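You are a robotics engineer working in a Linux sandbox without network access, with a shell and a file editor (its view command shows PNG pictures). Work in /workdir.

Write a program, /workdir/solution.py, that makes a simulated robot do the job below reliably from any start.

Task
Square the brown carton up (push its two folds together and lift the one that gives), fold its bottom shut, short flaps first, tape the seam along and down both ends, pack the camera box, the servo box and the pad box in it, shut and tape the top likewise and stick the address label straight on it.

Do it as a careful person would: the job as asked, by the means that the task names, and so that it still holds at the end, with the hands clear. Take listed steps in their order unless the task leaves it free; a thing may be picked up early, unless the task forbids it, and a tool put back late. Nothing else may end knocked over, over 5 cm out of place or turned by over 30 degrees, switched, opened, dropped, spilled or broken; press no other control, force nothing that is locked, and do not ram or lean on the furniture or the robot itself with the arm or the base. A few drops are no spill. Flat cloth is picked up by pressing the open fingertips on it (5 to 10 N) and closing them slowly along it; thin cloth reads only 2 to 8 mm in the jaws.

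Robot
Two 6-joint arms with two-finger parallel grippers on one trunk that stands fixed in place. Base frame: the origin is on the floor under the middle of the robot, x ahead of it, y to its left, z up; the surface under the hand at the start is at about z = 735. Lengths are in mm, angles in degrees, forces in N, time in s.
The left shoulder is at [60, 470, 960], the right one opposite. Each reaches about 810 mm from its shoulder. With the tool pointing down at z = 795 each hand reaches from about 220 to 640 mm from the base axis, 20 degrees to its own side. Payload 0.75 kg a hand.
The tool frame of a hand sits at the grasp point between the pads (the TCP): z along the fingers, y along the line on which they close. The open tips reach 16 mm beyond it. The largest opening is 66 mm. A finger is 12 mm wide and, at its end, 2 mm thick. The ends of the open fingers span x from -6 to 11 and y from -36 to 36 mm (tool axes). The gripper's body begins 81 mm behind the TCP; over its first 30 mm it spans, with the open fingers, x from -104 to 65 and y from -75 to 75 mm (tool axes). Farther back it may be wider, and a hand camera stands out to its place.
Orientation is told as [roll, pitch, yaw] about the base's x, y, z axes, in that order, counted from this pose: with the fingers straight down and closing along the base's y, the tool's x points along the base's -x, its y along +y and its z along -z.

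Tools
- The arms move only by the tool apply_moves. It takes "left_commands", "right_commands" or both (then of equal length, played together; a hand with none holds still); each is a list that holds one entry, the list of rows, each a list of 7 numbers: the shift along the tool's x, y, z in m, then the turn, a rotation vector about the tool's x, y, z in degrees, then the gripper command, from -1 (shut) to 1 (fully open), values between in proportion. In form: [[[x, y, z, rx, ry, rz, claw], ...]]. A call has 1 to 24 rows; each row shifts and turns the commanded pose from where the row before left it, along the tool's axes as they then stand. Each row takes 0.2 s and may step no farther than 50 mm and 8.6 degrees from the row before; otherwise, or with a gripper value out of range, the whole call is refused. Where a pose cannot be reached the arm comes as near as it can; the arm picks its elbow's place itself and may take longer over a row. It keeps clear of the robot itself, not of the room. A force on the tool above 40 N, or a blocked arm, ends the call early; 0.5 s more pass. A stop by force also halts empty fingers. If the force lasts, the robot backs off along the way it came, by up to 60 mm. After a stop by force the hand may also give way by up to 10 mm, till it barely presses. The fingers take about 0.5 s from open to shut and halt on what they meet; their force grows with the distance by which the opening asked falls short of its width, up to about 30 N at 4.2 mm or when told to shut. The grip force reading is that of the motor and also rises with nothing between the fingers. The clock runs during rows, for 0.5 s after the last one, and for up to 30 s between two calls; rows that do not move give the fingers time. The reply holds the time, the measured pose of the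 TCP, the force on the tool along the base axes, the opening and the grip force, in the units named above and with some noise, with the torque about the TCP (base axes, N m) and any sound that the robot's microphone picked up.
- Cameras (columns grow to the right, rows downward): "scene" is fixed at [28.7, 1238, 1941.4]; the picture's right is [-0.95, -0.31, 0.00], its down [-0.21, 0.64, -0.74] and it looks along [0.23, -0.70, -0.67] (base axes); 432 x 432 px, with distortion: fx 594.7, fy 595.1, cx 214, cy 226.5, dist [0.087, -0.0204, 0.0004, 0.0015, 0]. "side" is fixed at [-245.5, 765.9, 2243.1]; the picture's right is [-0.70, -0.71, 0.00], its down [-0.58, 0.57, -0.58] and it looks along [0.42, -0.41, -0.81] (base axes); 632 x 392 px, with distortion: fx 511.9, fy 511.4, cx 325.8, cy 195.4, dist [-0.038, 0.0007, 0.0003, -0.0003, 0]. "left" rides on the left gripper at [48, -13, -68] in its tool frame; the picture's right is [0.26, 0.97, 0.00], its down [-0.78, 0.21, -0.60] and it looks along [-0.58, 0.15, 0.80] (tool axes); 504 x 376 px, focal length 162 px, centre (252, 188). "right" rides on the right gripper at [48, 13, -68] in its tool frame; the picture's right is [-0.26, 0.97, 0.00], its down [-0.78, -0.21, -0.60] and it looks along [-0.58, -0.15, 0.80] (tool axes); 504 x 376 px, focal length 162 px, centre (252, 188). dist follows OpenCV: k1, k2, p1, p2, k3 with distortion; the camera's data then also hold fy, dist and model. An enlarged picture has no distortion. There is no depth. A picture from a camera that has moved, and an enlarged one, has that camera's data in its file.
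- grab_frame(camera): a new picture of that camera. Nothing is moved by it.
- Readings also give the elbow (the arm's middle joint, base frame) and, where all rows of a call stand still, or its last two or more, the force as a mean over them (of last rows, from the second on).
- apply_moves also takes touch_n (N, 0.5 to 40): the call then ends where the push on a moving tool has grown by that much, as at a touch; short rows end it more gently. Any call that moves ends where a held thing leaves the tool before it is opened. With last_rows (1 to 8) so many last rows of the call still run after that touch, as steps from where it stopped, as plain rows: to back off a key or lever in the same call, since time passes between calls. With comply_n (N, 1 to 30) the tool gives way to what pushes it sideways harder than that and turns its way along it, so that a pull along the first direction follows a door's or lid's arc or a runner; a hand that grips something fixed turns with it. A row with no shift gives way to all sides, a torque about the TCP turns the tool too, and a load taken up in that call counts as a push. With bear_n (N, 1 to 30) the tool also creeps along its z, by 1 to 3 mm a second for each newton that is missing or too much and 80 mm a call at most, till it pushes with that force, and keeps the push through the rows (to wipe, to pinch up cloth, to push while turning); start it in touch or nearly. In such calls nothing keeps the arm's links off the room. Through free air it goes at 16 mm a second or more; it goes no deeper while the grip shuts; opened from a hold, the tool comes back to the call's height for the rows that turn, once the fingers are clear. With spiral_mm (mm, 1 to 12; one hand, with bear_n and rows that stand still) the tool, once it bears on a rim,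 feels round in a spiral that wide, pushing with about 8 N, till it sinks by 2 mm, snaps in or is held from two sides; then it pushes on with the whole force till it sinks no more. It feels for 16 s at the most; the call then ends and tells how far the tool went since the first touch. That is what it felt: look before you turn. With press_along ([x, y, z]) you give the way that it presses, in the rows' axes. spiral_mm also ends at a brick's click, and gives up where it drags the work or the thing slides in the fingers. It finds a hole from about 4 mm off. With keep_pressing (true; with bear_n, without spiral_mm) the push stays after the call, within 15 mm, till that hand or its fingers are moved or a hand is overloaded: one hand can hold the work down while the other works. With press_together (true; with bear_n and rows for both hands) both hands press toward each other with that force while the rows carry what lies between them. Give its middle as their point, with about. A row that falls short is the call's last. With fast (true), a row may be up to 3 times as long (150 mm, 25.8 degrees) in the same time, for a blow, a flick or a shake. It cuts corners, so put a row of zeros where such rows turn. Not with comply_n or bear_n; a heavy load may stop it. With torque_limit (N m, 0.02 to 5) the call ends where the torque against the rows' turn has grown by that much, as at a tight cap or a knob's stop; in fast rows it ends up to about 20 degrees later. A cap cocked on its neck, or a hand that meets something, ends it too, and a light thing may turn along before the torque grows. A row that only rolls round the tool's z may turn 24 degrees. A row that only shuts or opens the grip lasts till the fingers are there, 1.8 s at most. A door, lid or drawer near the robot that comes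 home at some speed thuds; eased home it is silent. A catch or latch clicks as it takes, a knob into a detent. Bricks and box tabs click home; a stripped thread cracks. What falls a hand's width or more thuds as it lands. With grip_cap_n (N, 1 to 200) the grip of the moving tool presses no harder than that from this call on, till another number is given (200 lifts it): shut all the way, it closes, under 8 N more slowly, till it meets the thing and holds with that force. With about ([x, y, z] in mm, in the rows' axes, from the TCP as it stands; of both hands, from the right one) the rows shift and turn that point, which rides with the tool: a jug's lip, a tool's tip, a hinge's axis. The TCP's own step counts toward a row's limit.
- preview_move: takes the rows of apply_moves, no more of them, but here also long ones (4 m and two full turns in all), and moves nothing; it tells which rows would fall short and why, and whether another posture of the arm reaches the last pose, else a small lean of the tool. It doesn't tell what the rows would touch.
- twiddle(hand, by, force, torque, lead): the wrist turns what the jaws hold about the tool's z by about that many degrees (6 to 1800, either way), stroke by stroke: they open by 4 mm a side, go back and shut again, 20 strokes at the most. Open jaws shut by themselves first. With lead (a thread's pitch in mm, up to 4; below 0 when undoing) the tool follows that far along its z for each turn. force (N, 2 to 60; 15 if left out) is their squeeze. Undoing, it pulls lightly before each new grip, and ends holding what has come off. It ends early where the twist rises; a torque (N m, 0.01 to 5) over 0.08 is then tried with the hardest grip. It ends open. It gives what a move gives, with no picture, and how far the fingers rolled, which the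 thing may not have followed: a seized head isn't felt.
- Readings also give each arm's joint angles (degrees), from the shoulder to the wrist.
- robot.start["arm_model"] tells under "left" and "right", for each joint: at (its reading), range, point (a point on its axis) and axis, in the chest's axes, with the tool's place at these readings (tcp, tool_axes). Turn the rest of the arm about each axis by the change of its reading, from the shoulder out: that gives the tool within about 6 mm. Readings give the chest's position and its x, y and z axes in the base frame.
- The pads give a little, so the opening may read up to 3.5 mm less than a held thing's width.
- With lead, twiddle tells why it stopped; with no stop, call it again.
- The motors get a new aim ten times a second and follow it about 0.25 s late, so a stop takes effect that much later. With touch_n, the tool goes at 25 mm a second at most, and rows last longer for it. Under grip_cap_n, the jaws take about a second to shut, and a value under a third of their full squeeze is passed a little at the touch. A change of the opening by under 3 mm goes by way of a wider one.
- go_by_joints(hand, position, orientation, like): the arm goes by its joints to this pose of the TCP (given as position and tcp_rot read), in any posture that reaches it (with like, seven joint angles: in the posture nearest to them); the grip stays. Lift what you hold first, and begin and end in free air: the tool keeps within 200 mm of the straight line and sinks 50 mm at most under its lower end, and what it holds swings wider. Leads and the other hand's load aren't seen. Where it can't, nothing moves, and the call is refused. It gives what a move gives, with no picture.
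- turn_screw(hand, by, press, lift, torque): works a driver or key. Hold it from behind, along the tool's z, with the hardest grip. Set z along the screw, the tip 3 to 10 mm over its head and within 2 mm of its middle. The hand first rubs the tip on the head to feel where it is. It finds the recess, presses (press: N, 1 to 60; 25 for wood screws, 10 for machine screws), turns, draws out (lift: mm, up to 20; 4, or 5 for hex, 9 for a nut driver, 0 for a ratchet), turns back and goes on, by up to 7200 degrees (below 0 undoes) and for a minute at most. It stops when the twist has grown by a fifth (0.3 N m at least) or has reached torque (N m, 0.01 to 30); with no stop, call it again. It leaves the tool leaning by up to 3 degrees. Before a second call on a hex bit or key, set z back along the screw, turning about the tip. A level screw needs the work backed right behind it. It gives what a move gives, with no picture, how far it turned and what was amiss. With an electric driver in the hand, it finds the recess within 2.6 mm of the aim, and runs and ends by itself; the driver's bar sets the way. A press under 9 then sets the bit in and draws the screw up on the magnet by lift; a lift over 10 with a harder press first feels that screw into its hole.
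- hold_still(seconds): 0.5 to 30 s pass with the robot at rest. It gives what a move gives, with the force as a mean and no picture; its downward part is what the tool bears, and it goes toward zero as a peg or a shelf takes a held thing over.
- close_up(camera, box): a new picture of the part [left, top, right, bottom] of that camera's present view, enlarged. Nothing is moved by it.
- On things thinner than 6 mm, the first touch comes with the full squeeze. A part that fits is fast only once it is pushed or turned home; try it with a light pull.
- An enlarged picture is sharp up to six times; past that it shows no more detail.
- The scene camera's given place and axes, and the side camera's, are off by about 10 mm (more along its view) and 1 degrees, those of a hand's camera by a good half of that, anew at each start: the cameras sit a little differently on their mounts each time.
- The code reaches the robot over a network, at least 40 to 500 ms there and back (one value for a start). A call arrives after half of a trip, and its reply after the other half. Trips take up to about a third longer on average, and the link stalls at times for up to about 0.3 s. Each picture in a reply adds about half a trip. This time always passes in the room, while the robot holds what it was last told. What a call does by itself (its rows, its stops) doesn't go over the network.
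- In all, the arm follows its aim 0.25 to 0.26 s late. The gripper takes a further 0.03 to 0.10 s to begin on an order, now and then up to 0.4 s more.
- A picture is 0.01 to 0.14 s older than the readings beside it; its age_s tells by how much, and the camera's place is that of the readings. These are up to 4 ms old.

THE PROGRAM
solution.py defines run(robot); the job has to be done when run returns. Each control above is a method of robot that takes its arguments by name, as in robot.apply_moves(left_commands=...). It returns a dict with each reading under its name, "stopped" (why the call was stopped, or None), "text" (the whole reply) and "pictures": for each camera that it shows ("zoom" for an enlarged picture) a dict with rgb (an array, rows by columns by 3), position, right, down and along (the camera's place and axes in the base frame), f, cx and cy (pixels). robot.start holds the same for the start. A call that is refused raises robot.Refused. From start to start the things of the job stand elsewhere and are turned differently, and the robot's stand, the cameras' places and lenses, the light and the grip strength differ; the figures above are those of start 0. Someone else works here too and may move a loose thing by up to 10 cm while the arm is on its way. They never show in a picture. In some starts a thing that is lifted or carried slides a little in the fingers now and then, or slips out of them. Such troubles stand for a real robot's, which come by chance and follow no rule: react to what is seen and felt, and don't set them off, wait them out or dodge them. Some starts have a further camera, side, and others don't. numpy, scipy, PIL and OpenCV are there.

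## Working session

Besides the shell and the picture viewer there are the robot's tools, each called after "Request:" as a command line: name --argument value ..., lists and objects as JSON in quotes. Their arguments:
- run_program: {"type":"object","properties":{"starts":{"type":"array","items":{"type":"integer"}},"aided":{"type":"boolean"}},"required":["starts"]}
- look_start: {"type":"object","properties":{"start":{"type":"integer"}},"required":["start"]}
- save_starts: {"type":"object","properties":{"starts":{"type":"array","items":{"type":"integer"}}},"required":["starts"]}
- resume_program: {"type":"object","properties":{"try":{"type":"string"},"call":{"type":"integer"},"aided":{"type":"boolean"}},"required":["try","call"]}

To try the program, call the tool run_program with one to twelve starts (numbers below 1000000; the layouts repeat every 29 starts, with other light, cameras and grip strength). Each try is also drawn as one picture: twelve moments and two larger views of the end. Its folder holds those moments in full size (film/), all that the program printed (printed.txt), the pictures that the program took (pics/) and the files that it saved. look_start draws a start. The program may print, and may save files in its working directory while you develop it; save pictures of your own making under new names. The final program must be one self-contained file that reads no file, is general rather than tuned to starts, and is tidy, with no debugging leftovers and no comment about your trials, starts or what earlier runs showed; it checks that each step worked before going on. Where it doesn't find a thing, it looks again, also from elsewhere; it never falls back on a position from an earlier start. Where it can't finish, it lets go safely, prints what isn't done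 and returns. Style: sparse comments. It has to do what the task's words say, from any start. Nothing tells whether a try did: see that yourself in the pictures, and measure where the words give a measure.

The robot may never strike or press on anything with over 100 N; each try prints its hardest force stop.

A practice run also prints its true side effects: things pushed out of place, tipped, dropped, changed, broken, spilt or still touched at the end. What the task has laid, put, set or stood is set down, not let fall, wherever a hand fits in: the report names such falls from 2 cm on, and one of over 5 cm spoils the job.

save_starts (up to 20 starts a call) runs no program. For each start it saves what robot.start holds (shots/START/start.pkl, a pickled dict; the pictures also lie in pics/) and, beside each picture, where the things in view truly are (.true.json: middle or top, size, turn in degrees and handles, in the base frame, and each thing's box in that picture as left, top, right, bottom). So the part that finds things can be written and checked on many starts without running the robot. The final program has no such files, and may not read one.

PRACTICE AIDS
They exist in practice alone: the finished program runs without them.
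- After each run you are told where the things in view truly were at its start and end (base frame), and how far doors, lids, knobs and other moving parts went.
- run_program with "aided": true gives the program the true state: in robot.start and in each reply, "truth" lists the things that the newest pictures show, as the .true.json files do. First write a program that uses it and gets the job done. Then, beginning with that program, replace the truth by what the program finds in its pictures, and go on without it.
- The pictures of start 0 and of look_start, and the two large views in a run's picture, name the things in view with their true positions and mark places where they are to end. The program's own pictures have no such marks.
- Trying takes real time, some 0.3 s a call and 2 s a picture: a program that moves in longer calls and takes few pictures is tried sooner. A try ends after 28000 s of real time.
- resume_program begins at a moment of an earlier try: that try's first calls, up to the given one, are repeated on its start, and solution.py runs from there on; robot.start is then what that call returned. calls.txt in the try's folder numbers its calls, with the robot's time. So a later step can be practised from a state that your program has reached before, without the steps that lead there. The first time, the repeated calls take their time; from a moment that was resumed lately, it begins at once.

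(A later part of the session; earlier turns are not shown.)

Request:
run_program --starts '[31,47,32,33,43,46]' --aided true

```text
start 31: the program ran to its end; ended at 1089 s after 709 calls; force stops 0; side effects: none; picture: runs/107_start31/film.png
truly, at the start (base frame, mm): brown carton middle [371.0, 203.0, 737.0], turned -53.0 degrees; camera box middle [435.0, 428.0, 752.0], turned -157.0 degrees; brown carton inside top [335.0, 177.0, 813.0], turned -53.0 degrees; servo box middle [564.0, 275.0, 755.0], turned -160.0 degrees; pad box middle [576.0, 361.0, 751.0], turned -3.0 degrees; address label middle [504.0, -429.0, 810.0], turned -64.0 degrees; brown carton back bottom flap middle [389.0, 30.0, 746.0], turned to 0.0 degrees (shut 90.0, open 0.0); brown carton back wall middle [460.0, 83.0, 746.0], turned to 178.0 degrees (shut 90.0, open 0.0); brown carton front bottom flap middle [300.0, 150.0, 737.0], turned to 0.0 degrees (shut 90.0, open 0.0); brown carton left top flap middle [418.0, 282.0, 743.0], turned to 0.0 degrees (shut 90.0, open 0.0); red tape gun middle [476.0, -205.0, 764.0], turned 7.0 degrees; brown carton front top flap middle [442.0, 256.0, 737.0], turned to 0.0 degrees (shut 90.0, open 0.0); brown carton left bottom flap middle [282.0, 181.0, 743.0], turned to 0.0 degrees (shut 90.0, open 0.0); brown carton left wall middle [350.0, 231.0, 743.0], turned to 2.0 degrees (shut 90.0, open 0.0); brown carton back top flap middle [532.0, 136.0, 746.0], turned to 0.0 degrees (shut 90.0, open 0.0); ball of twine middle [435.0, 570.0, 770.0], turned -90.0 degrees
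truly, at the end (base frame, mm): brown carton middle [334.0, -73.0, 787.0], turned 144.0 degrees; camera box middle [411.0, -20.0, 759.0], turned -125.0 degrees; pad box middle [379.0, 41.0, 757.0], turned 55.0 degrees; address label middle [356.0, -31.0, 840.0], turned -126.0 degrees; brown carton front top flap middle [356.0, -42.0, 838.0], turned to 90.3 degrees (shut 90.0, open 0.0); brown carton right top flap middle [319.0, 34.0, 834.0], turned to 90.0 degrees (shut 90.0, open 0.0); red tape gun middle [478.0, -203.0, 764.0], turned 7.0 degrees; brown carton left top flap middle [437.0, -55.0, 834.0], turned to 90.0 degrees (shut 90.0, open 0.0); label feeder middle [534.0, -415.0, 772.0], turned -64.0 degrees; brown carton right wall middle [288.0, 56.0, 787.0], turned to 88.7 degrees (shut 90.0, open 0.0); brown carton back top flap middle [400.0, 22.0, 838.0], turned to 90.2 degrees (shut 90.0, open 0.0); brown carton left wall middle [468.0, -77.0, 787.0], turned to 88.7 degrees (shut 90.0, open 0.0); brown carton back wall middle [422.0, 52.0, 787.0], turned to 91.3 degrees (shut 90.0, open 0.0); ball of twine middle [435.0, 570.0, 770.0], turned -90.0 degrees; brown carton front bottom flap middle [356.0, -42.0, 737.0], turned to 90.0 degrees (shut 90.0, open 0.0); brown carton left bottom flap middle [437.0, -55.0, 740.0], turned to 89.7 degrees (shut 90.0, open 0.0)
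truly, parts that move: brown carton back bottom flap turns from 90 (shut) to 0 (open) degrees: 0 at the start, -0.6 to 90.4 on the way, 90 at the end; brown carton back wall turns from 90 (shut) to 0 (open) degrees: 178 at the start, 45 to 178 on the way, 91.3 at the end; brown carton front bottom flap turns from 90 (shut) to 0 (open) degrees: 0 at the start, 0 to 90.3 on the way, 90 at the end; brown carton left top flap turns from 90 (shut) to 0 (open) degrees: 0 at the start, 0 to 144 on the way, 90 at the end; brown carton front top flap turns from 90 (shut) to 0 (open) degrees: 0 at the start, -88.1 to 90.4 on the way, 90.3 at the end; brown carton left bottom flap turns from 90 (shut) to 0 (open) degrees: 0 at the start, 0 to 143.3 on the way, 89.7 at the end; brown carton left wall turns from 90 (shut) to 0 (open) degrees: 2 at the start, 2 to 135 on the way, 88.7 at the end; brown carton back top flap turns from 90 (shut) to 0 (open) degrees: 0 at the start, -89 to 90.4 on the way, 90.2 at the end

start 47: the program ran to its end; ended at 1049 s after 720 calls; force stops 0; side effects: none; picture: runs/107_start47/film.png
truly, at the start (base frame, mm): brown carton middle [366.0, 144.0, 737.0], turned -91.0 degrees; camera box middle [472.0, 407.0, 752.0], turned 83.0 degrees; brown carton inside top [321.0, 145.0, 813.0], turned -91.0 degrees; servo box middle [302.0, 359.0, 755.0], turned 93.0 degrees; pad box middle [557.0, 158.0, 751.0], turned -107.0 degrees; address label middle [407.0, -371.0, 810.0], turned -110.0 degrees; brown carton back bottom flap middle [274.0, -4.0, 746.0], turned to 0.0 degrees (shut 90.0, open 0.0); brown carton right bottom flap middle [277.0, -39.0, 739.0], turned to -0.0 degrees (shut 90.0, open 0.0); brown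 carton back wall middle [363.0, -6.0, 746.0], turned to 178.0 degrees (shut 90.0, open 0.0); brown carton right wall middle [362.0, -41.0, 739.0], turned to 2.0 degrees (shut 90.0, open 0.0); brown carton back top flap middle [452.0, -7.0, 746.0], turned to 0.0 degrees (shut 90.0, open 0.0); brown carton right top flap middle [447.0, -42.0, 739.0], turned to -0.0 degrees (shut 90.0, open 0.0); brown carton left bottom flap middle [281.0, 181.0, 743.0], turned to 0.0 degrees (shut 90.0, open 0.0); brown carton left wall middle [366.0, 179.0, 743.0], turned to 2.0 degrees (shut 90.0, open 0.0); brown carton front bottom flap middle [277.0, 146.0, 737.0], turned to 0.0 degrees (shut 90.0, open 0.0); brown carton left top flap middle [451.0, 178.0, 743.0], turned to 0.0 degrees (shut 90.0, open 0.0)
truly, at the end (base frame, mm): brown carton middle [341.0, -85.0, 787.0], turned 144.0 degrees; camera box middle [417.0, -32.0, 759.0], turned 54.0 degrees; brown carton inside top [386.0, -23.0, 743.0], turned 144.0 degrees; servo box middle [341.0, -33.0, 761.0], turned 54.0 degrees; pad box middle [386.0, 29.0, 757.0], turned 55.0 degrees; address label middle [403.0, -370.0, 810.0], turned -111.0 degrees; label feeder middle [438.0, -382.0, 772.0], turned -109.0 degrees; brown carton front top flap middle [364.0, -54.0, 838.0], turned to 90.2 degrees (shut 90.0, open 0.0); brown carton left top flap middle [445.0, -66.0, 834.0], turned to 90.0 degrees (shut 90.0, open 0.0); brown carton right top flap middle [326.0, 21.0, 834.0], turned to 90.0 degrees (shut 90.0, open 0.0); red tape gun middle [519.0, -198.0, 764.0], turned 5.0 degrees; brown carton left wall middle [476.0, -88.0, 787.0], turned to 88.9 degrees (shut 90.0, open 0.0); brown carton right wall middle [295.0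, 43.0, 787.0], turned to 88.9 degrees (shut 90.0, open 0.0); brown carton back top flap middle [407.0, 10.0, 838.0], turned to 90.3 degrees (shut 90.0, open 0.0); brown carton back wall middle [429.0, 41.0, 787.0], turned to 91.1 degrees (shut 90.0, open 0.0); brown carton front bottom flap middle [364.0, -54.0, 737.0], turned to 90.0 degrees (shut 90.0, open 0.0)
truly, parts that move: brown carton back bottom flap turns from 90 (shut) to 0 (open) degrees: 0 at the start, -1 to 90.3 on the way, 90 at the end; brown carton right bottom flap turns from 90 (shut) to 0 (open) degrees: -0 at the start, -0 to 142.9 on the way, 89.7 at the end; brown carton back wall turns from 90 (shut) to 0 (open) degrees: 178 at the start, 45 to 178 on the way, 91.1 at the end; brown carton right wall turns from 90 (shut) to 0 (open) degrees: 2 at the start, 2 to 135 on the way, 88.9 at the end; brown carton back top flap turns from 90 (shut) to 0 (open) degrees: 0 at the start, -82.6 to 90.3 on the way, 90.3 at the end; brown carton right top flap turns from 90 (shut) to 0 (open) degrees: -0 at the start, -0.3 to 142.8 on the way, 90 at the end; brown carton left bottom flap turns from 90 (shut) to 0 (open) degrees: 0 at the start, 0 to 143.2 on the way, 89.7 at the end; brown carton left wall turns from 90 (shut) to 0 (open) degrees: 2 at the start, 2 to 135 on the way, 88.9 at the end
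Trying the step again, as the fingers do not close on the label.
Trying the step again, as the label has stayed on its feeder.

start 32: the program ran to its end; ended at 1224 s after 754 calls; force stops 0; side effects: none; picture: runs/107_start32/film.png
truly, at the start (base frame, mm): brown carton middle [396.0, 57.0, 737.0], turned -76.0 degrees; camera box middle [627.0, 90.0, 752.0], turned 59.0 degrees; brown carton inside top [353.0, 46.0, 813.0], turned -76.0 degrees; servo box middle [348.0, 298.0, 755.0], turned -35.0 degrees; pad box middle [458.0, 318.0, 751.0], turned 67.0 degrees; address label middle [378.0, -461.0, 810.0], turned -71.0 degrees; brown carton back bottom flap middle [346.0, -110.0, 746.0], turned to 0.0 degrees (shut 90.0, open 0.0); brown carton right bottom flap middle [358.0, -143.0, 739.0], turned to -0.0 degrees (shut 90.0, open 0.0); brown carton left wall middle [387.0, 91.0, 743.0], turned to 2.0 degrees (shut 90.0, open 0.0); brown carton back wall middle [432.0, -88.0, 746.0], turned to 178.0 degrees (shut 90.0, open 0.0); brown carton left bottom flap middle [305.0, 71.0, 743.0], turned to 0.0 degrees (shut 90.0, open 0.0); brown carton left top flap middle [470.0, 112.0, 743.0], turned to 0.0 degrees (shut 90.0, open 0.0); brown carton front bottom flap middle [310.0, 36.0, 737.0], turned to 0.0 degrees (shut 90.0, open 0.0); brown carton front top flap middle [482.0, 79.0, 737.0], turned to 0.0 degrees (shut 90.0, open 0.0); brown carton back top flap middle [518.0, -67.0, 746.0], turned to 0.0 degrees (shut 90.0, open 0.0); red tape gun middle [482.0, -271.0, 764.0], turned 4.0 degrees
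truly, at the end (base frame, mm): brown carton middle [325.0, -68.0, 787.0], turned 140.0 degrees; camera box middle [410.0, -20.0, 759.0], turned 49.0 degrees; servo box middle [330.0, -15.0, 761.0], turned 48.0 degrees; pad box middle [380.0, 41.0, 757.0], turned 50.0 degrees; address label middle [355.0, -40.0, 840.0], turned -137.0 degrees; label feeder middle [409.0, -450.0, 772.0], turned -70.0 degrees; red tape gun middle [489.0, -270.0, 764.0], turned 4.0 degrees; brown carton front top flap middle [350.0, -39.0, 838.0], turned to 90.2 degrees (shut 90.0, open 0.0); brown carton left top flap middle [430.0, -57.0, 834.0], turned to 89.9 degrees (shut 90.0, open 0.0); brown carton right top flap middle [319.0, 39.0, 834.0], turned to 89.9 degrees (shut 90.0, open 0.0); brown carton right wall middle [289.0, 64.0, 787.0], turned to 89.4 degrees (shut 90.0, open 0.0); brown carton back top flap middle [399.0, 21.0, 838.0], turned to 90.2 degrees (shut 90.0, open 0.0); ball of twine middle [485.0, 520.0, 770.0], turned -90.0 degrees; brown carton left wall middle [460.0, -81.0, 787.0], turned to 89.4 degrees (shut 90.0, open 0.0); brown carton back wall middle [424.0, 50.0, 787.0], turned to 90.6 degrees (shut 90.0, open 0.0); brown carton left bottom flap middle [430.0, -57.0, 740.0], turned to 89.7 degrees (shut 90.0, open 0.0)
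truly, parts that move: brown carton back bottom flap turns from 90 (shut) to 0 (open) degrees: 0 at the start, -1.3 to 90.3 on the way, 90 at the end; brown carton right bottom flap turns from 90 (shut) to 0 (open) degrees: -0 at the start, -0 to 143.3 on the way, 89.7 at the end; brown carton left wall turns from 90 (shut) to 0 (open) degrees: 2 at the start, 2 to 135 on the way, 89.4 at the end; brown carton back wall turns from 90 (shut) to 0 (open) degrees: 178 at the start, 45 to 178 on the way, 90.6 at the end; brown carton left bottom flap turns from 90 (shut) to 0 (open) degrees: 0 at the start, 0 to 142.9 on the way, 89.7 at the end; brown carton left top flap turns from 90 (shut) to 0 (open) degrees: 0 at the start, 0 to 138.9 on the way, 89.9 at the end; brown carton front bottom flap turns from 90 (shut) to 0 (open) degrees: 0 at the start, 0 to 90.3 on the way, 90 at the end; brown carton front top flap turns from 90 (shut) to 0 (open) degrees: 0 at the start, -85.6 to 90.3 on the way, 90.2 at the end
Trying the step again, as stopped in row 8 (left hand): the held thing left the tool; the commanded pose is now the measured one.
Trying the step again, as stopped in row 1 (right hand): the held thing left the tool; the commanded pose is now the measured one.

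start 33: the program ran to its end; ended at 1222 s after 776 calls; force stops 0; side effects: none; picture: runs/107_start33/film.png
truly, at the start (base frame, mm): brown carton middle [535.0, 175.0, 737.0], turned -90.0 degrees; camera box middle [738.0, 374.0, 752.0], turned -7.0 degrees; brown carton inside top [490.0, 175.0, 813.0], turned -90.0 degrees; servo box middle [447.0, 454.0, 755.0], turned 118.0 degrees; pad box middle [556.0, 370.0, 751.0], turned -69.0 degrees; address label middle [503.0, -335.0, 810.0], turned -90.0 degrees; brown carton back bottom flap middle [446.0, 25.0, 746.0], turned to 0.0 degrees (shut 90.0, open 0.0); brown carton right bottom flap middle [450.0, -10.0, 739.0], turned to -0.0 degrees (shut 90.0, open 0.0); brown carton front bottom flap middle [446.0, 175.0, 737.0], turned to 0.0 degrees (shut 90.0, open 0.0); brown carton back wall middle [535.0, 25.0, 746.0], turned to 178.0 degrees (shut 90.0, open 0.0); brown carton left bottom flap middle [450.0, 210.0, 743.0], turned to 0.0 degrees (shut 90.0, open 0.0); brown carton right wall middle [535.0, -10.0, 739.0], turned to 2.0 degrees (shut 90.0, open 0.0); brown carton left wall middle [535.0, 210.0, 743.0], turned to 2.0 degrees (shut 90.0, open 0.0); red tape gun middle [544.0, -186.0, 764.0], turned 2.0 degrees; brown carton back top flap middle [624.0, 25.0, 746.0], turned to 0.0 degrees (shut 90.0, open 0.0); brown carton right top flap middle [620.0, -10.0, 739.0], turned to -0.0 degrees (shut 90.0, open 0.0)
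truly, at the end (base frame, mm): brown carton middle [356.0, -106.0, 787.0], turned 141.0 degrees; camera box middle [431.0, -59.0, 759.0], turned -129.0 degrees; brown carton inside top [404.0, -46.0, 743.0], turned 141.0 degrees; servo box middle [358.0, -57.0, 761.0], turned 52.0 degrees; pad box middle [407.0, 6.0, 757.0], turned -128.0 degrees; address label middle [386.0, -72.0, 840.0], turned -129.0 degrees; brown carton front top flap middle [380.0, -76.0, 838.0], turned to 90.3 degrees (shut 90.0, open 0.0); brown carton left top flap middle [460.0, -92.0, 834.0], turned to 90.0 degrees (shut 90.0, open 0.0); label feeder middle [536.0, -335.0, 772.0], turned -90.0 degrees; brown carton left wall middle [490.0, -115.0, 787.0], turned to 88.8 degrees (shut 90.0, open 0.0); brown carton right top flap middle [346.0, 2.0, 834.0], turned to 90.0 degrees (shut 90.0, open 0.0); brown carton back top flap middle [426.0, -14.0, 838.0], turned to 90.2 degrees (shut 90.0, open 0.0); brown carton right wall middle [316.0, 25.0, 787.0], turned to 88.8 degrees (shut 90.0, open 0.0); red tape gun middle [546.0, -203.0, 764.0], turned -8.0 degrees; brown carton front bottom flap middle [380.0, -76.0, 737.0], turned to 90.0 degrees (shut 90.0, open 0.0); brown carton left bottom flap middle [460.0, -92.0, 740.0], turned to 89.7 degrees (shut 90.0, open 0.0)
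truly, parts that move: brown carton back bottom flap turns from 90 (shut) to 0 (open) degrees: 0 at the start, -1.7 to 90.3 on the way, 90 at the end; brown carton right bottom flap turns from 90 (shut) to 0 (open) degrees: -0 at the start, -0 to 143.8 on the way, 89.7 at the end; brown carton front bottom flap turns from 90 (shut) to 0 (open) degrees: 0 at the start, 0 to 90.3 on the way, 90 at the end; brown carton back wall turns from 90 (shut) to 0 (open) degrees: 178 at the start, 45 to 178 on the way, 91.2 at the end; brown carton left bottom flap turns from 90 (shut) to 0 (open) degrees: 0 at the start, 0 to 142.5 on the way, 89.7 at the end; brown carton right wall turns from 90 (shut) to 0 (open) degrees: 2 at the start, 2 to 135 on the way, 88.8 at the end; brown carton left wall turns from 90 (shut) to 0 (open) degrees: 2 at the start, 2 to 135 on the way, 88.8 at the end; brown carton back top flap turns from 90 (shut) to 0 (open) degrees: 0 at the start, -84.5 to 90.3 on the way, 90.2 at the end

start 43: the program ran to its end; ended at 1227 s after 748 calls; force stops 0; side effects: none; picture: runs/107_start43/film.png
truly, at the start (base frame, mm): brown carton middle [435.0, 125.0, 737.0], turned -90.0 degrees; camera box middle [457.0, 302.0, 752.0], turned 87.0 degrees; brown carton inside top [390.0, 125.0, 813.0], turned -90.0 degrees; servo box middle [319.0, 398.0, 755.0], turned -22.0 degrees; pad box middle [605.0, 208.0, 751.0], turned -146.0 degrees; address label middle [403.0, -385.0, 810.0], turned -90.0 degrees; brown carton back bottom flap middle [346.0, -25.0, 746.0], turned to 0.0 degrees (shut 90.0, open 0.0); brown carton back wall middle [435.0, -25.0, 746.0], turned to 178.0 degrees (shut 90.0, open 0.0); brown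 carton front bottom flap middle [346.0, 125.0, 737.0], turned to 0.0 degrees (shut 90.0, open 0.0); brown carton back top flap middle [524.0, -25.0, 746.0], turned to 0.0 degrees (shut 90.0, open 0.0); brown carton left bottom flap middle [350.0, 160.0, 743.0], turned to 0.0 degrees (shut 90.0, open 0.0); brown carton left wall middle [435.0, 160.0, 743.0], turned to 2.0 degrees (shut 90.0, open 0.0); red tape gun middle [444.0, -236.0, 764.0], turned 2.0 degrees; brown carton front top flap middle [524.0, 125.0, 737.0], turned to 0.0 degrees (shut 90.0, open 0.0); brown carton left top flap middle [520.0, 160.0, 743.0], turned to 0.0 degrees (shut 90.0, open 0.0); label feeder middle [436.0, -385.0, 772.0], turned -90.0 degrees
truly, at the end (base frame, mm): brown carton middle [341.0, -76.0, 787.0], turned 144.0 degrees; camera box middle [421.0, -29.0, 759.0], turned 53.0 degrees; brown carton inside top [387.0, -14.0, 743.0], turned 144.0 degrees; servo box middle [342.0, -28.0, 761.0], turned 54.0 degrees; pad box middle [389.0, 35.0, 757.0], turned -126.0 degrees; address label middle [364.0, -35.0, 840.0], turned -125.0 degrees; label feeder middle [435.0, -385.0, 772.0], turned -89.0 degrees; red tape gun middle [452.0, -236.0, 764.0], turned 1.0 degrees; brown carton front top flap middle [364.0, -45.0, 838.0], turned to 90.3 degrees (shut 90.0, open 0.0); brown carton left top flap middle [445.0, -58.0, 834.0], turned to 89.9 degrees (shut 90.0, open 0.0); brown carton right top flap middle [327.0, 30.0, 834.0], turned to 89.9 degrees (shut 90.0, open 0.0); brown carton right wall middle [296.0, 53.0, 787.0], turned to 89.4 degrees (shut 90.0, open 0.0); brown carton back top flap middle [408.0, 18.0, 838.0], turned to 90.2 degrees (shut 90.0, open 0.0);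 brown carton left wall middle [476.0, -80.0, 787.0], turned to 89.4 degrees (shut 90.0, open 0.0); ball of twine middle [435.0, 570.0, 770.0], turned -90.0 degrees; brown carton back wall middle [431.0, 48.0, 787.0], turned to 90.6 degrees (shut 90.0, open 0.0)
truly, parts that move: brown carton back bottom flap turns from 90 (shut) to 0 (open) degrees: 0 at the start, -1.2 to 90.3 on the way, 90 at the end; brown carton back wall turns from 90 (shut) to 0 (open) degrees: 178 at the start, 45 to 178 on the way, 90.6 at the end; brown carton front bottom flap turns from 90 (shut) to 0 (open) degrees: 0 at the start, 0 to 90.3 on the way, 90 at the end; brown carton back top flap turns from 90 (shut) to 0 (open) degrees: 0 at the start, -83.2 to 90.3 on the way, 90.2 at the end; brown carton left bottom flap turns from 90 (shut) to 0 (open) degrees: 0 at the start, 0 to 142.8 on the way, 89.7 at the end; brown carton left wall turns from 90 (shut) to 0 (open) degrees: 2 at the start, 2 to 135 on the way, 89.4 at the end; brown carton front top flap turns from 90 (shut) to 0 (open) degrees: 0 at the start, -86.4 to 90.3 on the way, 90.3 at the end; brown carton left top flap turns from 90 (shut) to 0 (open) degrees: 0 at the start, 0 to 138.9 on the way, 89.9 at the end
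Trying the step again, as stopped in row 9 (left hand): the held thing left the tool; the commanded pose is now the measured one.

start 46: the program ran to its end; ended at 993 s after 684 calls; force stops 0; side effects: none; picture: runs/107_start46/film.png
truly, at the start (base frame, mm): brown carton middle [485.0, 25.0, 737.0], turned -90.0 degrees; camera box middle [476.0, 330.0, 752.0], turned 91.0 degrees; brown carton inside top [440.0, 25.0, 813.0], turned -90.0 degrees; servo box middle [335.0, 312.0, 755.0], turned 173.0 degrees; pad box middle [542.0, 334.0, 751.0], turned 94.0 degrees; address label middle [453.0, -485.0, 810.0], turned -90.0 degrees; brown carton left bottom flap middle [400.0, 60.0, 743.0], turned to 0.0 degrees (shut 90.0, open 0.0); brown carton left wall middle [485.0, 60.0, 743.0], turned to 2.0 degrees (shut 90.0, open 0.0); ball of twine middle [485.0, 470.0, 770.0], turned -90.0 degrees; brown carton back bottom flap middle [396.0, -125.0, 746.0], turned to 0.0 degrees (shut 90.0, open 0.0); brown carton front bottom flap middle [396.0, 25.0, 737.0], turned to 0.0 degrees (shut 90.0, open 0.0); brown carton right bottom flap middle [400.0, -160.0, 739.0], turned to -0.0 degrees (shut 90.0, open 0.0); brown carton left top flap middle [570.0, 60.0, 743.0], turned to 0.0 degrees (shut 90.0, open 0.0); brown carton back wall middle [485.0, -125.0, 746.0], turned to 178.0 degrees (shut 90.0, open 0.0); brown carton front top flap middle [574.0, 25.0, 737.0], turned to 0.0 degrees (shut 90.0, open 0.0); brown carton right wall middle [485.0, -160.0, 739.0], turned to 2.0 degrees (shut 90.0, open 0.0)
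truly, at the end (base frame, mm): brown carton middle [341.0, -79.0, 787.0], turned 143.0 degrees; camera box middle [420.0, -28.0, 759.0], turned 53.0 degrees; brown carton inside top [388.0, -17.0, 743.0], turned 143.0 degrees; pad box middle [390.0, 34.0, 757.0], turned 53.0 degrees; address label middle [371.0, -44.0, 840.0], turned -126.0 degrees; red tape gun middle [499.0, -336.0, 764.0], turned 2.0 degrees; brown carton front top flap middle [365.0, -48.0, 838.0], turned to 90.3 degrees (shut 90.0, open 0.0); ball of twine middle [485.0, 470.0, 770.0], turned -90.0 degrees; brown carton left top flap middle [445.0, -61.0, 834.0], turned to 90.0 degrees (shut 90.0, open 0.0); label feeder middle [486.0, -485.0, 772.0], turned -90.0 degrees; brown carton right top flap middle [328.0, 28.0, 834.0], turned to 90.0 degrees (shut 90.0, open 0.0); brown carton right wall middle [298.0, 51.0, 787.0], turned to 89.0 degrees (shut 90.0, open 0.0); brown carton back top flap middle [409.0, 15.0, 838.0], turned to 90.2 degrees (shut 90.0, open 0.0); brown carton left wall middle [476.0, -84.0, 787.0], turned to 89.0 degrees (shut 90.0, open 0.0); brown carton back wall middle [432.0, 45.0, 787.0], turned to 91.0 degrees (shut 90.0, open 0.0); brown carton front bottom flap middle [365.0, -48.0, 737.0], turned to 90.0 degrees (shut 90.0, open 0.0)
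truly, parts that move: brown carton left bottom flap turns from 90 (shut) to 0 (open) degrees: 0 at the start, 0 to 142.8 on the way, 89.7 at the end; brown carton left wall turns from 90 (shut) to 0 (open) degrees: 2 at the start, 2 to 134.3 on the way, 89 at the end; brown carton back bottom flap turns from 90 (shut) to 0 (open) degrees: 0 at the start, -0.9 to 90.3 on the way, 90 at the end; brown carton front bottom flap turns from 90 (shut) to 0 (open) degrees: 0 at the start, 0 to 90.3 on the way, 90 at the end; brown carton right bottom flap turns from 90 (shut) to 0 (open) degrees: -0 at the start, -0 to 142.9 on the way, 89.7 at the end; brown carton left top flap turns from 90 (shut) to 0 (open) degrees: 0 at the start, 0 to 144.4 on the way, 90 at the end; brown carton back wall turns from 90 (shut) to 0 (open) degrees: 178 at the start, 45.7 to 178 on the way, 91 at the end; brown carton front top flap turns from 90 (shut) to 0 (open) degrees: 0 at the start, -88.6 to 90.3 on the way, 90.3 at the end
```

```bash
cd /workdir; W=220 dev/L 107 | grep -E "^##|TROUBLE|STOP|REACH|FAILED|CRASH|END|label_on|is_taped"; W=240 dev/L 107_start47 18 18 a
```

```text
## 107_start31/log.txt
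   is_taped True [[44, -126, 0, 103], [83, 100, 101, 103], [96, 102, 106, 107], [116, 0, 118, 0], [0, 65, 0, 0]]
   is_taped True [[54, -127, 109, 101], [86, 101, 78, 104], [97, 102, 0, 104], [119, 0, 122, 0], [0, 55, 0, 0]]
   label_on None TRUE [504.0, -429.0, 810.0] -64.0 tilt 0
   label_on [ -3.2 -33.5  -0. ] TRUE [356.0, -29.0, 841.0] -126.0 tilt 0
   label_on [ -4.6 -32.    0.1] TRUE [356.0, -31.0, 840.0] -126.0 tilt 0
===== END call 709, 1087s
## 107_start32/log.txt
   is_taped True [[75, 98, 109, 103], [89, 98, 108, 101], [98, 99, 111, 0], [123, 0, 116, 0], [0, 49, 0, 0]]
  . 490 766s a  l [366 -13 949] e[119.  338.6 -20.1] r18.4 F[1 0 2] o0.3  STOP stopped in row 8 (left hand): the held thing left the tool; the commanded pose is now the measured one 
   TROUBLE stopped in row 8 (left hand): the held thing left the tool; the commanded pose is now the measured one ['pack:1999', 'go:757', 'send:738']
   is_taped True [[84, 99, 111, 107], [99, 100, 112, 104], [105, 100, 112, 0], [125, 0, 119, 0], [0, 48, 0, 0]]
   label_on None TRUE [378.0, -461.0, 810.0] -71.0 tilt 0
  . 708 1135s a  l [ 330  320 1040] e[-2.8 -0.3  4.2] r0.5 F[ 0 -1  1] o0.0  STOP stopped in row 1 (right hand): the held thing left the tool; the commanded pose is now the measured one 
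   TROUBLE stopped in row 1 (right hand): the held thing left the tool; the commanded pose is now the measured one ['stick_label:2063', 'lay_label:2043', 'approach:1290']
   label_on [  6.2 -38.5  -5.7] TRUE [355.0, -40.0, 840.0] -136.0 tilt 1
   label_on [  6.  -38.5  -5.7] TRUE [355.0, -40.0, 840.0] -136.0 tilt 1
   label_on [  6.  -38.3  -5.8] TRUE [355.0, -40.0, 840.0] -137.0 tilt 0
===== END call 754, 1220s
## 107_start33/log.txt
   is_taped True [[23, -88, -86, 100], [79, 97, 85, 104], [79, 97, 75, 107], [121, 0, 0, 0], [0, 72, 0, 0]]
   is_taped True [[48, -88, 0, 98], [87, 99, -98, 102], [88, 98, 94, 102], [123, 0, 0, 0], [0, 58, 0, 0]]
   label_on None TRUE [503.0, -335.0, 810.0] -90.0 tilt 0
   label_on [  4.4 -34.3  -0.2] TRUE [386.0, -68.0, 840.0] -129.0 tilt 0
   label_on [  4.7 -34.4  -0.3] TRUE [386.0, -72.0, 840.0] -129.0 tilt 0
===== END call 776, 1219s
## 107_start43/log.txt
   is_taped True [[37, 104, 53, 96], [77, 104, 93, 93], [86, 108, 92, 86], [120, 0, 115, 0], [0, 64, 0, 102]]
  . 491 772s a  l [366 -12 949] e[219.2 360.1   4.8] r10.4 F[-4  1  0] o0.0  STOP stopped in row 9 (left hand): the held thing left the tool; the commanded pose is now the measured one 
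   TROUBLE stopped in row 9 (left hand): the held thing left the tool; the commanded pose is now the measured one ['pack:1999', 'go:757', 'send:738']
   is_taped True [[42, 102, 53, 95], [86, 105, -87, 92], [93, 107, 93, 70], [113, 0, 0, 0], [0, 60, 0, 96]]
   label_on None TRUE [403.0, -385.0, 810.0] -90.0 tilt 0
   label_on [ -5.2 -31.3   1.1] TRUE [364.0, -35.0, 840.0] -125.0 tilt 0
   label_on [ -4.6 -31.8   1.1] TRUE [364.0, -35.0, 840.0] -125.0 tilt 0
===== END call 745, 1224s
## 107_start46/log.txt
   is_taped True [[69, -106, 94, 106], [79, 101, 98, 110], [88, 104, 105, 112], [116, 0, 0, 113], [0, 61, 0, 0]]
   is_taped True [[58, -104, 89, 109], [78, 102, 93, 109], [95, 104, 98, 108], [121, 0, 0, 112], [0, 64, 0, 0]]
   label_on None TRUE [453.0, -485.0, 810.0] -90.0 tilt 0
   label_on [  3.2 -32.9   0.9] TRUE [371.0, -44.0, 841.0] -126.0 tilt 0
   label_on [  3.5 -33.5   0.9] TRUE [371.0, -44.0, 840.0] -126.0 tilt 0
===== END call 683, 992s
## 107_start47/log.txt
   is_taped True [[49, -119, 103, 107], [93, 94, 104, 108], [102, 96, 103, 107], [119, 0, 116, 0], [0, 48, 0, 1]]
   is_taped True [[57, -120, 107, 109], [97, 94, 105, 108], [103, 95, 105, 104], [115, 0, 116, 0], [0, 38, 0, -9]]
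   label_on None TRUE [407.0, -371.0, 810.0] -110.0 tilt 0
   TROUBLE the fingers do not close on the label ['stick_label:2062', 'take_label:2027']
   label_on None TRUE [403.0, -371.0, 810.0] -111.0 tilt 1
   TROUBLE the label has stayed on its feeder ['stick_label:2062', 'take_label:2034']
   label_on None TRUE [403.0, -371.0, 810.0] -111.0 tilt 0
   TROUBLE the fingers do not close on the label ['stick_label:2062', 'take_label:2027']
===== FAILED stick the label on
## 107_start47/log.txt
===== 18 stick the label on, call 610, 933s, cpu 37
     fit [381.4 -15.9 -35.5  91.1  90.8  90.   87.4  90. ] [76 62 79 93]
   locate (381 -16 -35.5) [90.8 90.  87.4 90. ] TRUE (385 -22 -36) z787 bT=90 fB=90 fT=90 lB=90 lT=90 lW=89 rT=90
     fit [ 19.  -39.4  -0.2] [9 0 0 0]
     fit [-10.  -39.1   2. ] [15  0  0  0]
     fit [ 37.1 -38.7   1.2] [3 0 0 0]
   label_on None TRUE [407.0, -371.0, 810.0] -110.0 tilt 0
     fit [ 406.2 -368.6  -19.5] [ 96  97 100]
   find label (406 -369 -19.5) TRUE [407.0, -371.0, 810.0] -110.0 tilt 0
  . 622 939s a  r [ 468 -263  968] e[-1.  -1.1  1.5] r0.7 F[3 0 0] o29.9   
  . 623 940s g  r [ 457 -265 1057] e[0.2 0.3 0.7] r0.5 F[ 0  0 -2] o29.9   
  . 624 943s g  r [ 522 -510  915] e[-0.3  0.2  0.1] r0.2 F[ 4 -1 -1] o29.9   
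  . 625 945s g  r [ 351 -365  933] e[ 0.3 -0.7  0.8] r0.1 F[ 3 -1 -2] o29.9   
  . 626 946s g  r [ 340 -362  882] e[-0.1 -0.3  0.8] r0.3 F[ 0 -1  2] o29.9   
     fit [ 405.2 -367.9  -19.4] [80 97 67]
   find label (405 -368 -19.4) TRUE [407.0, -371.0, 810.0] -110.0 tilt 0
  . 630 948s a  r [ 339 -362  812] e[ 2.   1.2 -0. ] r0.5 F[-2  0  3] o29.9   
  . 631 950s a  r [ 357 -368  812] e[-0.2 -1.  -0.7] r0.6 F[-2  0 -3] o29.9   
  . 632 951s a  r [ 357 -368  812] e[ 0.7 -1.2  4.1] r1.6 F[-9 -4  8] o6.9   
  . 633 953s a  r [ 357 -368  812] e[ 3.8 -3.4  2.8] r0.8 F[ 0 -1 -2] o30.0   
  . 634 954s a  r [ 355 -367  812] e[ 1.8 -2.7  2.9] r1.2 F[ 2 -1 -1] o30.0   
  . 635 956s a  r [ 355 -367  812] e[ 0.4 -1.9  5.8] r1.6 F[-1 -3  9] o6.6   
  . 636 957s a  r [ 355 -367  812] e[ 0.1 -2.2  4.1] r0.7 F[ 1 -1  0] o29.5   
  . 637 958s a  r [ 353 -367  812] e[ 1.7 -2.7  3.4] r1.0 F[2 0 2] o29.5   
  . 638 960s a  r [ 353 -367  812] e[ 0.9 -2.1  5.1] r1.5 F[ 0 -2  8] o6.4   
  . 639 961s a  r [ 353 -367  812] e[ 2.  -3.5  4.7] r1.2 F[ 2 -1  1] o30.4   
  . 640 964s a  r [ 339 -362  882] e[-0.4 -1.1 -0.5] r0.4 F[ 3  0 -4] o30.4   
   TROUBLE the fingers do not close on the label ['stick_label:2062', 'take_label:2027']
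  . 641 965s a  l [ 329  339 1101] e[-0.4  0.3  1.7] r0.3 F[ 0  0 -2] o66.0   
  . 642 966s g  l [ 330  320 1040] e[0.4 0.2 1.2] r0.3 F[1 1 2] o66.0   
  . 643 968s a  r [ 326 -382  933] e[-0.4 -2.  -1.7] r0.4 F[ 3  0 -4] o30.4   
  . 644 970s g  r [ 431 -554  920] e[-0.   0.3 -0.8] r0.3 F[ 1 -2 -4] o30.4   
  . 645 973s g  r [ 330 -320 1040] e[0.  0.2 0.1] r0.1 F[ 1  0 -3] o30.4   
  . 646 974s a  r [ 330 -320 1040] e[-0.3  1.2  2.2] r0.8 F[ 2  0 -3] o65.9   
     fit [381.1 -17.1 -35.5  91.1  87.7  90.   87.1  88.8] [74 88 79 74]
     fit [381.6 -18.1 -35.4  91.3   2.1  26.6   8.2   0. ] [47 55 58 47]
     fit [381.2 -17.8 -35.4  91.4 -12.3  84.1  -5.   83.8] [48 52 45 52]
     fit [381.1 -17.3 -35.4  91.4  68.8  88.   58.9  87.1] [68 78 81 54]
     fit [381.1 -17.1 -35.4  91.1  87.6  90.   87.2  88.8] [74 87 78 74]
     fit [381.5 -17.8 -35.4  91.2 -48.    1.2 -44.9   0. ] [36 50 42 41]
   locate (381 -17 -35.5) [87.7 90.  87.1 88.8] TRUE (385 -22 -36) z787 bT=90 fB=90 fT=90 lT=90 lW=89 rB=90 rT=90
     fit [381.1 -16.9 -35.4  91.2  88.1  90.   87.   88.6] [74 87 76 73]
   locate (381 -17 -35.4) [88.1 90.  87.  88.6] TRUE (385 -22 -36) z787 bT=90 fB=90 fT=90 lT=90 lW=89 rT=90
     fit [  1.7 -37.4   0.2] [2 0 0 0]
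     fit [ -8.6 -38.    2.2] [2 0 0 0]
     fit [ 30. -32.   0.] [0 0 0 0]
   label_on None TRUE [403.0, -371.0, 810.0] -111.0 tilt 1
     fit [ 400.6 -367.9  -19.9] [ 51  97 100]
   find label (401 -368 -19.9) TRUE [403.0, -371.0, 810.0] -111.0 tilt 1
  . 662 981s a  r [ 330 -320 1040] e[0.1 1.5 3.8] r1.0 F[ 2  0 -1] o35.1   
  . 663 983s g  r [ 430 -527  877] e[-0.2  0.3  0.8] r0.6 F[1 0 3] o35.1   
  . 664 986s g  r [ 333 -359  886] e[ 0.3 -0.6  0.2] r0.3 F[2 1 3] o35.1   
     fit [ 402.5 -366.6  -19.9] [94 98 73]
   find label (402 -367 -19.9) TRUE [403.0, -371.0, 810.0] -111.0 tilt 1
  . 668 988s a  r [ 335 -357  816] e[0.1 0.7 0.7] r0.7 F[-1 -1  3] o35.1   
  . 669 989s a  r [ 350 -363  816] e[-0.5 -0.  -1.3] r0.6 F[-2  0 -4] o35.1   
  . 670 991s a  r [ 350 -363  816] e[ 0.9 -1.4 -0.9] r0.4 F[-2  0 -4] o0.0   
  . 671 993s a  r [ 339 -359  876] e[-1.3 -0.4 -0.8] r0.4 F[ 3 -1 -6] o0.0   
  . 672 995s a  r [ 351 -363  946] e[ 0.  -0.8 -0.7] r0.7 F[-1  0 -4] o0.0   
  . 673 998s a  r [331 -38 973] e[-2.2  0.9 -0.2] r0.4 F[-1 -2  2] o0.0   
     fit [ 401.8 -369.7  -19.8] [  0  45 100]
   TROUBLE the label has stayed on its feeder ['stick_label:2062', 'take_label:2034']
  . 677 1001s a  l [ 329  339 1101] e[-1.1 -0.8  2.1] r0.2 F[ 1  0 -2] o66.0   
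  . 678 1002s g  l [ 330  320 1040] e[ 0.1 -0.2  1.3] r0.2 F[0 0 2] o66.0   
  . 679 1004s a  r [ 311  -53 1023] e[-1.2  0.  -1.9] r0.5 F[ 2  5 -2] o0.0   
  . 680 1006s g  r [ 392 -174  993] e[ 0.2 -0.6 -0.5] r0.3 F[ 0  1 -4] o0.0   
  . 681 1008s g  r [ 330 -320 1040] e[ 0.5 -0.3  0.3] r0.2 F[ 0  0 -3] o0.0   
  . 682 1010s a  r [ 330 -320 1040] e[-0.1 -0.8  2. ] r0.2 F[ 0  0 -2] o65.7   
     fit [381.1 -17.  -35.4  91.2  87.8  90.   87.   87.3] [74 90 78 73]
     fit [381.6 -18.3 -35.4  91.3   2.1  26.8   7.2   1.5] [46 57 55 47]
     fit [381.4 -17.9 -35.3  91.3 -12.2  83.9 -11.9  83.8] [46 56 47 53]
     fit [381.1 -17.3 -35.4  91.5  70.5  88.   58.8  87. ] [70 81 76 56]
     fit [381.  -17.  -35.4  91.2  87.9  90.   87.   88.6] [74 90 79 72]
     fit [381.6 -18.2 -35.4  91.2 -48.    0.9 -46.2   0. ] [38 43 39 35]
   locate (381 -17 -35.4) [87.8 90.  87.  87.3] TRUE (385 -22 -36) z787 bT=90 fB=90 fT=90 lB=90 lT=90 lW=89 rT=90
     fit [381.3 -17.2 -35.5  91.   88.3  90.   87.1  89.1] [76 88 77 72]
   locate (381 -17 -35.5) [88.3 90.  87.1 89.1] TRUE (385 -22 -36) z787 bT=90 fB=90 fT=90 lT=90 lW=89 rT=90
     fit [  2.8 -38.5  -0. ] [3 0 0 0]
     fit [-23.1 -39.1   0.3] [2 0 0 0]
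     fit [ 30. -32.   0.] [0 0 0 0]
   label_on None TRUE [403.0, -371.0, 810.0] -111.0 tilt 0
     fit [ 400.9 -368.   -19.9] [ 48  98 100]
   find label (401 -368 -19.9) TRUE [403.0, -371.0, 810.0] -111.0 tilt 0
  . 698 1016s a  r [ 330 -320 1040] e[ 0.2 -0.7  3.5] r0.2 F[2 0 0] o34.4   
  . 699 1018s g  r [ 430 -527  877] e[0.6 0.9 0.5] r0.7 F[1 0 2] o34.4   
  . 700 1021s g  r [ 333 -359  886] e[ 1.  -0.6  0.5] r0.1 F[2 0 1] o34.4   
     fit [ 402.6 -366.8  -19.9] [97 98 73]
   find label (403 -367 -19.9) TRUE [403.0, -371.0, 810.0] -111.0 tilt 0
  . 704 1023s a  r [ 335 -357  816] e[ 0.1 -0.1  3.3] r0.7 F[-1 -1  3] o34.4   
  . 705 1024s a  r [ 351 -363  816] e[ 0.6  0.  -0.6] r0.2 F[-3  1 -1] o34.4   
  . 706 1026s a  r [ 351 -363  816] e[ 2.4 -0.5  5.3] r1.9 F[-8 -4 11] o9.8   
  . 707 1027s a  r [ 351 -363  816] e[ 4.7 -2.4  2.8] r1.0 F[ 0 -1  0] o35.0   
  . 708 1028s a  r [ 349 -362  816] e[ 3.3 -1.8  2.3] r1.0 F[ 1 -2  0] o35.0   
  . 709 1030s a  r [ 349 -362  816] e[ 2.2 -0.4  5.5] r2.1 F[ 0 -2  8] o8.0   
  . 710 1032s a  r [ 349 -362  816] e[ 3.1 -1.3  6.3] r2.5 F[-1  0  0] o35.2   
  . 711 1033s a  r [ 347 -362  816] e[ 3.4 -1.6  4.3] r1.5 F[2 0 1] o35.2   
  . 712 1035s a  r [ 347 -362  816] e[ 1.6 -1.   4.5] r1.6 F[1 0 7] o6.6   
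  . 713 1036s a  r [ 347 -362  816] e[ 1.9 -1.9  3.6] r1.4 F[1 1 2] o34.7   
  . 714 1039s a  r [ 335 -357  886] e[-0.2  1.7 -2. ] r0.3 F[ 4  0 -4] o34.7   
   TROUBLE the fingers do not close on the label ['stick_label:2062', 'take_label:2027']
  . 715 1040s a  l [ 329  339 1101] e[-0.2  1.1  0.2] r0.2 F[ 0 -1 -2] o66.0   
  . 716 1042s g  l [ 330  320 1040] e[0.2 0.3 1.3] r0.4 F[-1  0  2] o66.0   
  . 717 1043s a  r [ 322 -378  938] e[-0.6  1.4 -0.5] r0.4 F[ 1  1 -4] o34.7   
  . 718 1045s g  r [ 433 -552  932] e[ 0.3 -1.  -0. ] r0.4 F[-1  0 -3] o34.7   
  . 719 1048s g  r [ 330 -320 1040] e[-0.3  0.3  0.4] r0.3 F[ 1  0 -3] o34.7   
  . 720 1049s a  r [ 330 -320 1040] e[-0.8  1.   1.9] r0.6 F[ 0 -1 -3] o65.4   
===== FAILED stick the label on
```

```bash
cd /workdir; ls runs/107_start47/ | grep -i label; for r in runs/10[3-7]_*; do echo -n "$r: "; awk '/===== 18/{f=1} f' $r/log.txt | grep -E "^  \. " | grep -A1 -E " a  r .* o(2[0-9]|3[0-9])\.[0-9]" | grep -E " o([0-9]|1[0-5])\.[0-9]" | cut -c1-100 | head -1; echo; done | grep -v '^$'; sed -n '/^def aim/,/^$/p;/^def leaning/,/^$/p;/^def fingertip/,/^$/p;/^TIP/p' dev/src/*.py
```

```text
v0084_label.jpg
v0618_label.jpg
v0621_label.jpg
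v0629_label.jpg
v0658_label.jpg
v0661_label.jpg
v0667_label.jpg
v0694_label.jpg
v0697_label.jpg
v0703_label.jpg
runs/103_start1:   . 668 1083s a  r [ 368 -299  816] e[ 3.6  2.6 10.9] r2.1 F[-11  -7  14] o0.3   
runs/103_start12: 
runs/103_start13: 
runs/103_start15: 
runs/103_start5: 
runs/103_start9: 
runs/104_start0: 
runs/105_start12:   . 651 924s a  r [ 400 -433  814] e[ 0.5 -0.8 -0.7] r0.7 F[-10  -5  14] o6.3   
runs/105_start15:   . 635 911s a  r [ 339 -480  816] e[-0.2 -0.1 -0.2] r0.1 F[-6 -3  8] o4.9   
runs/105_start5:   . 666 991s a  r [ 289 -475  812] e[2.1 0.3 3.5] r1.5 F[-3 -1 15] o4.0   
runs/105_start9:   . 909 1232s a  r [ 407 -351  816] e[ 0.8 -0.3  1.6] r0.7 F[-12  -7  16] o4.9   
runs/106_start31: 
runs/106_start36:   . 670 984s a  r [ 354 -429  814] e[-0.4 -0.   2.4] r1.1 F[-10  -4  15] o4.5   
runs/106_start40:   . 676 914s a  r [ 430 -406  816] e[1.1 1.  2.2] r1.1 F[-9  0 11] o3.7   
runs/106_start42:   . 666 967s a  r [ 401 -447  816] e[ 0.7  0.1 -0.1] r0.3 F[-9 -3 10] o6.0   
runs/106_start45:   . 668 1135s a  r [ 346 -498  816] e[0.8 0.  1.8] r0.9 F[-10  -2  14] o4.2   
runs/106_start47:   . 586 889s a  r [ 361 -367  817] e[-1.1  1.2  4.2] r2.2 F[-12  -1  12] o13.3   
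runs/107_start31:   . 657 980s a  r [ 462 -460  817] e[3.  0.5 9.2] r2.0 F[-12   0  22] o0.4   
runs/107_start32:   . 695 1111s a  r [ 330 -493  816] e[-1.4 -0.5 -0.5] r0.2 F[-5 -2  6] o4.6   
runs/107_start33:   . 722 1107s a  r [ 456 -343  816] e[0.1 0.4 1.2] r0.9 F[-10  -4  13] o4.1   
runs/107_start43:   . 691 1109s a  r [ 354 -401  814] e[0.8 1.7 2. ] r0.8 F[-10  -3  10] o5.7   
runs/107_start46:   . 628 885s a  r [ 400 -499  816] e[ 0.3 -0.2  0.4] r0.4 F[-10  -1  12] o4.7   
runs/107_start47:   . 632 951s a  r [ 357 -368  812] e[ 0.7 -1.2  4.1] r1.6 F[-9 -4  8] o6.9   
def leaning(direction, angle):
    """Straight down, swung toward a level direction."""
    return direction * sin(angle) - EZ * cos(angle)

def aim(z, x):
    y = unit(np.cross(z, x))
    return np.c_[np.cross(y, unit(z)), y, unit(z)]

TIP = vec(2.5, 0, 16)
def fingertip(hand, point, R, normal=ZERO, jaw=0, force=0):
    """The pose whose fingertips touch a surface with this outward normal."""
    stand_off = 5.1 * abs(normal @ R[:, 0]) + 2 * abs(normal @ R[:, 1])
    return Pose(hand, point + stand_off * normal - R @ TIP, R, jaw, -force * normal)
```

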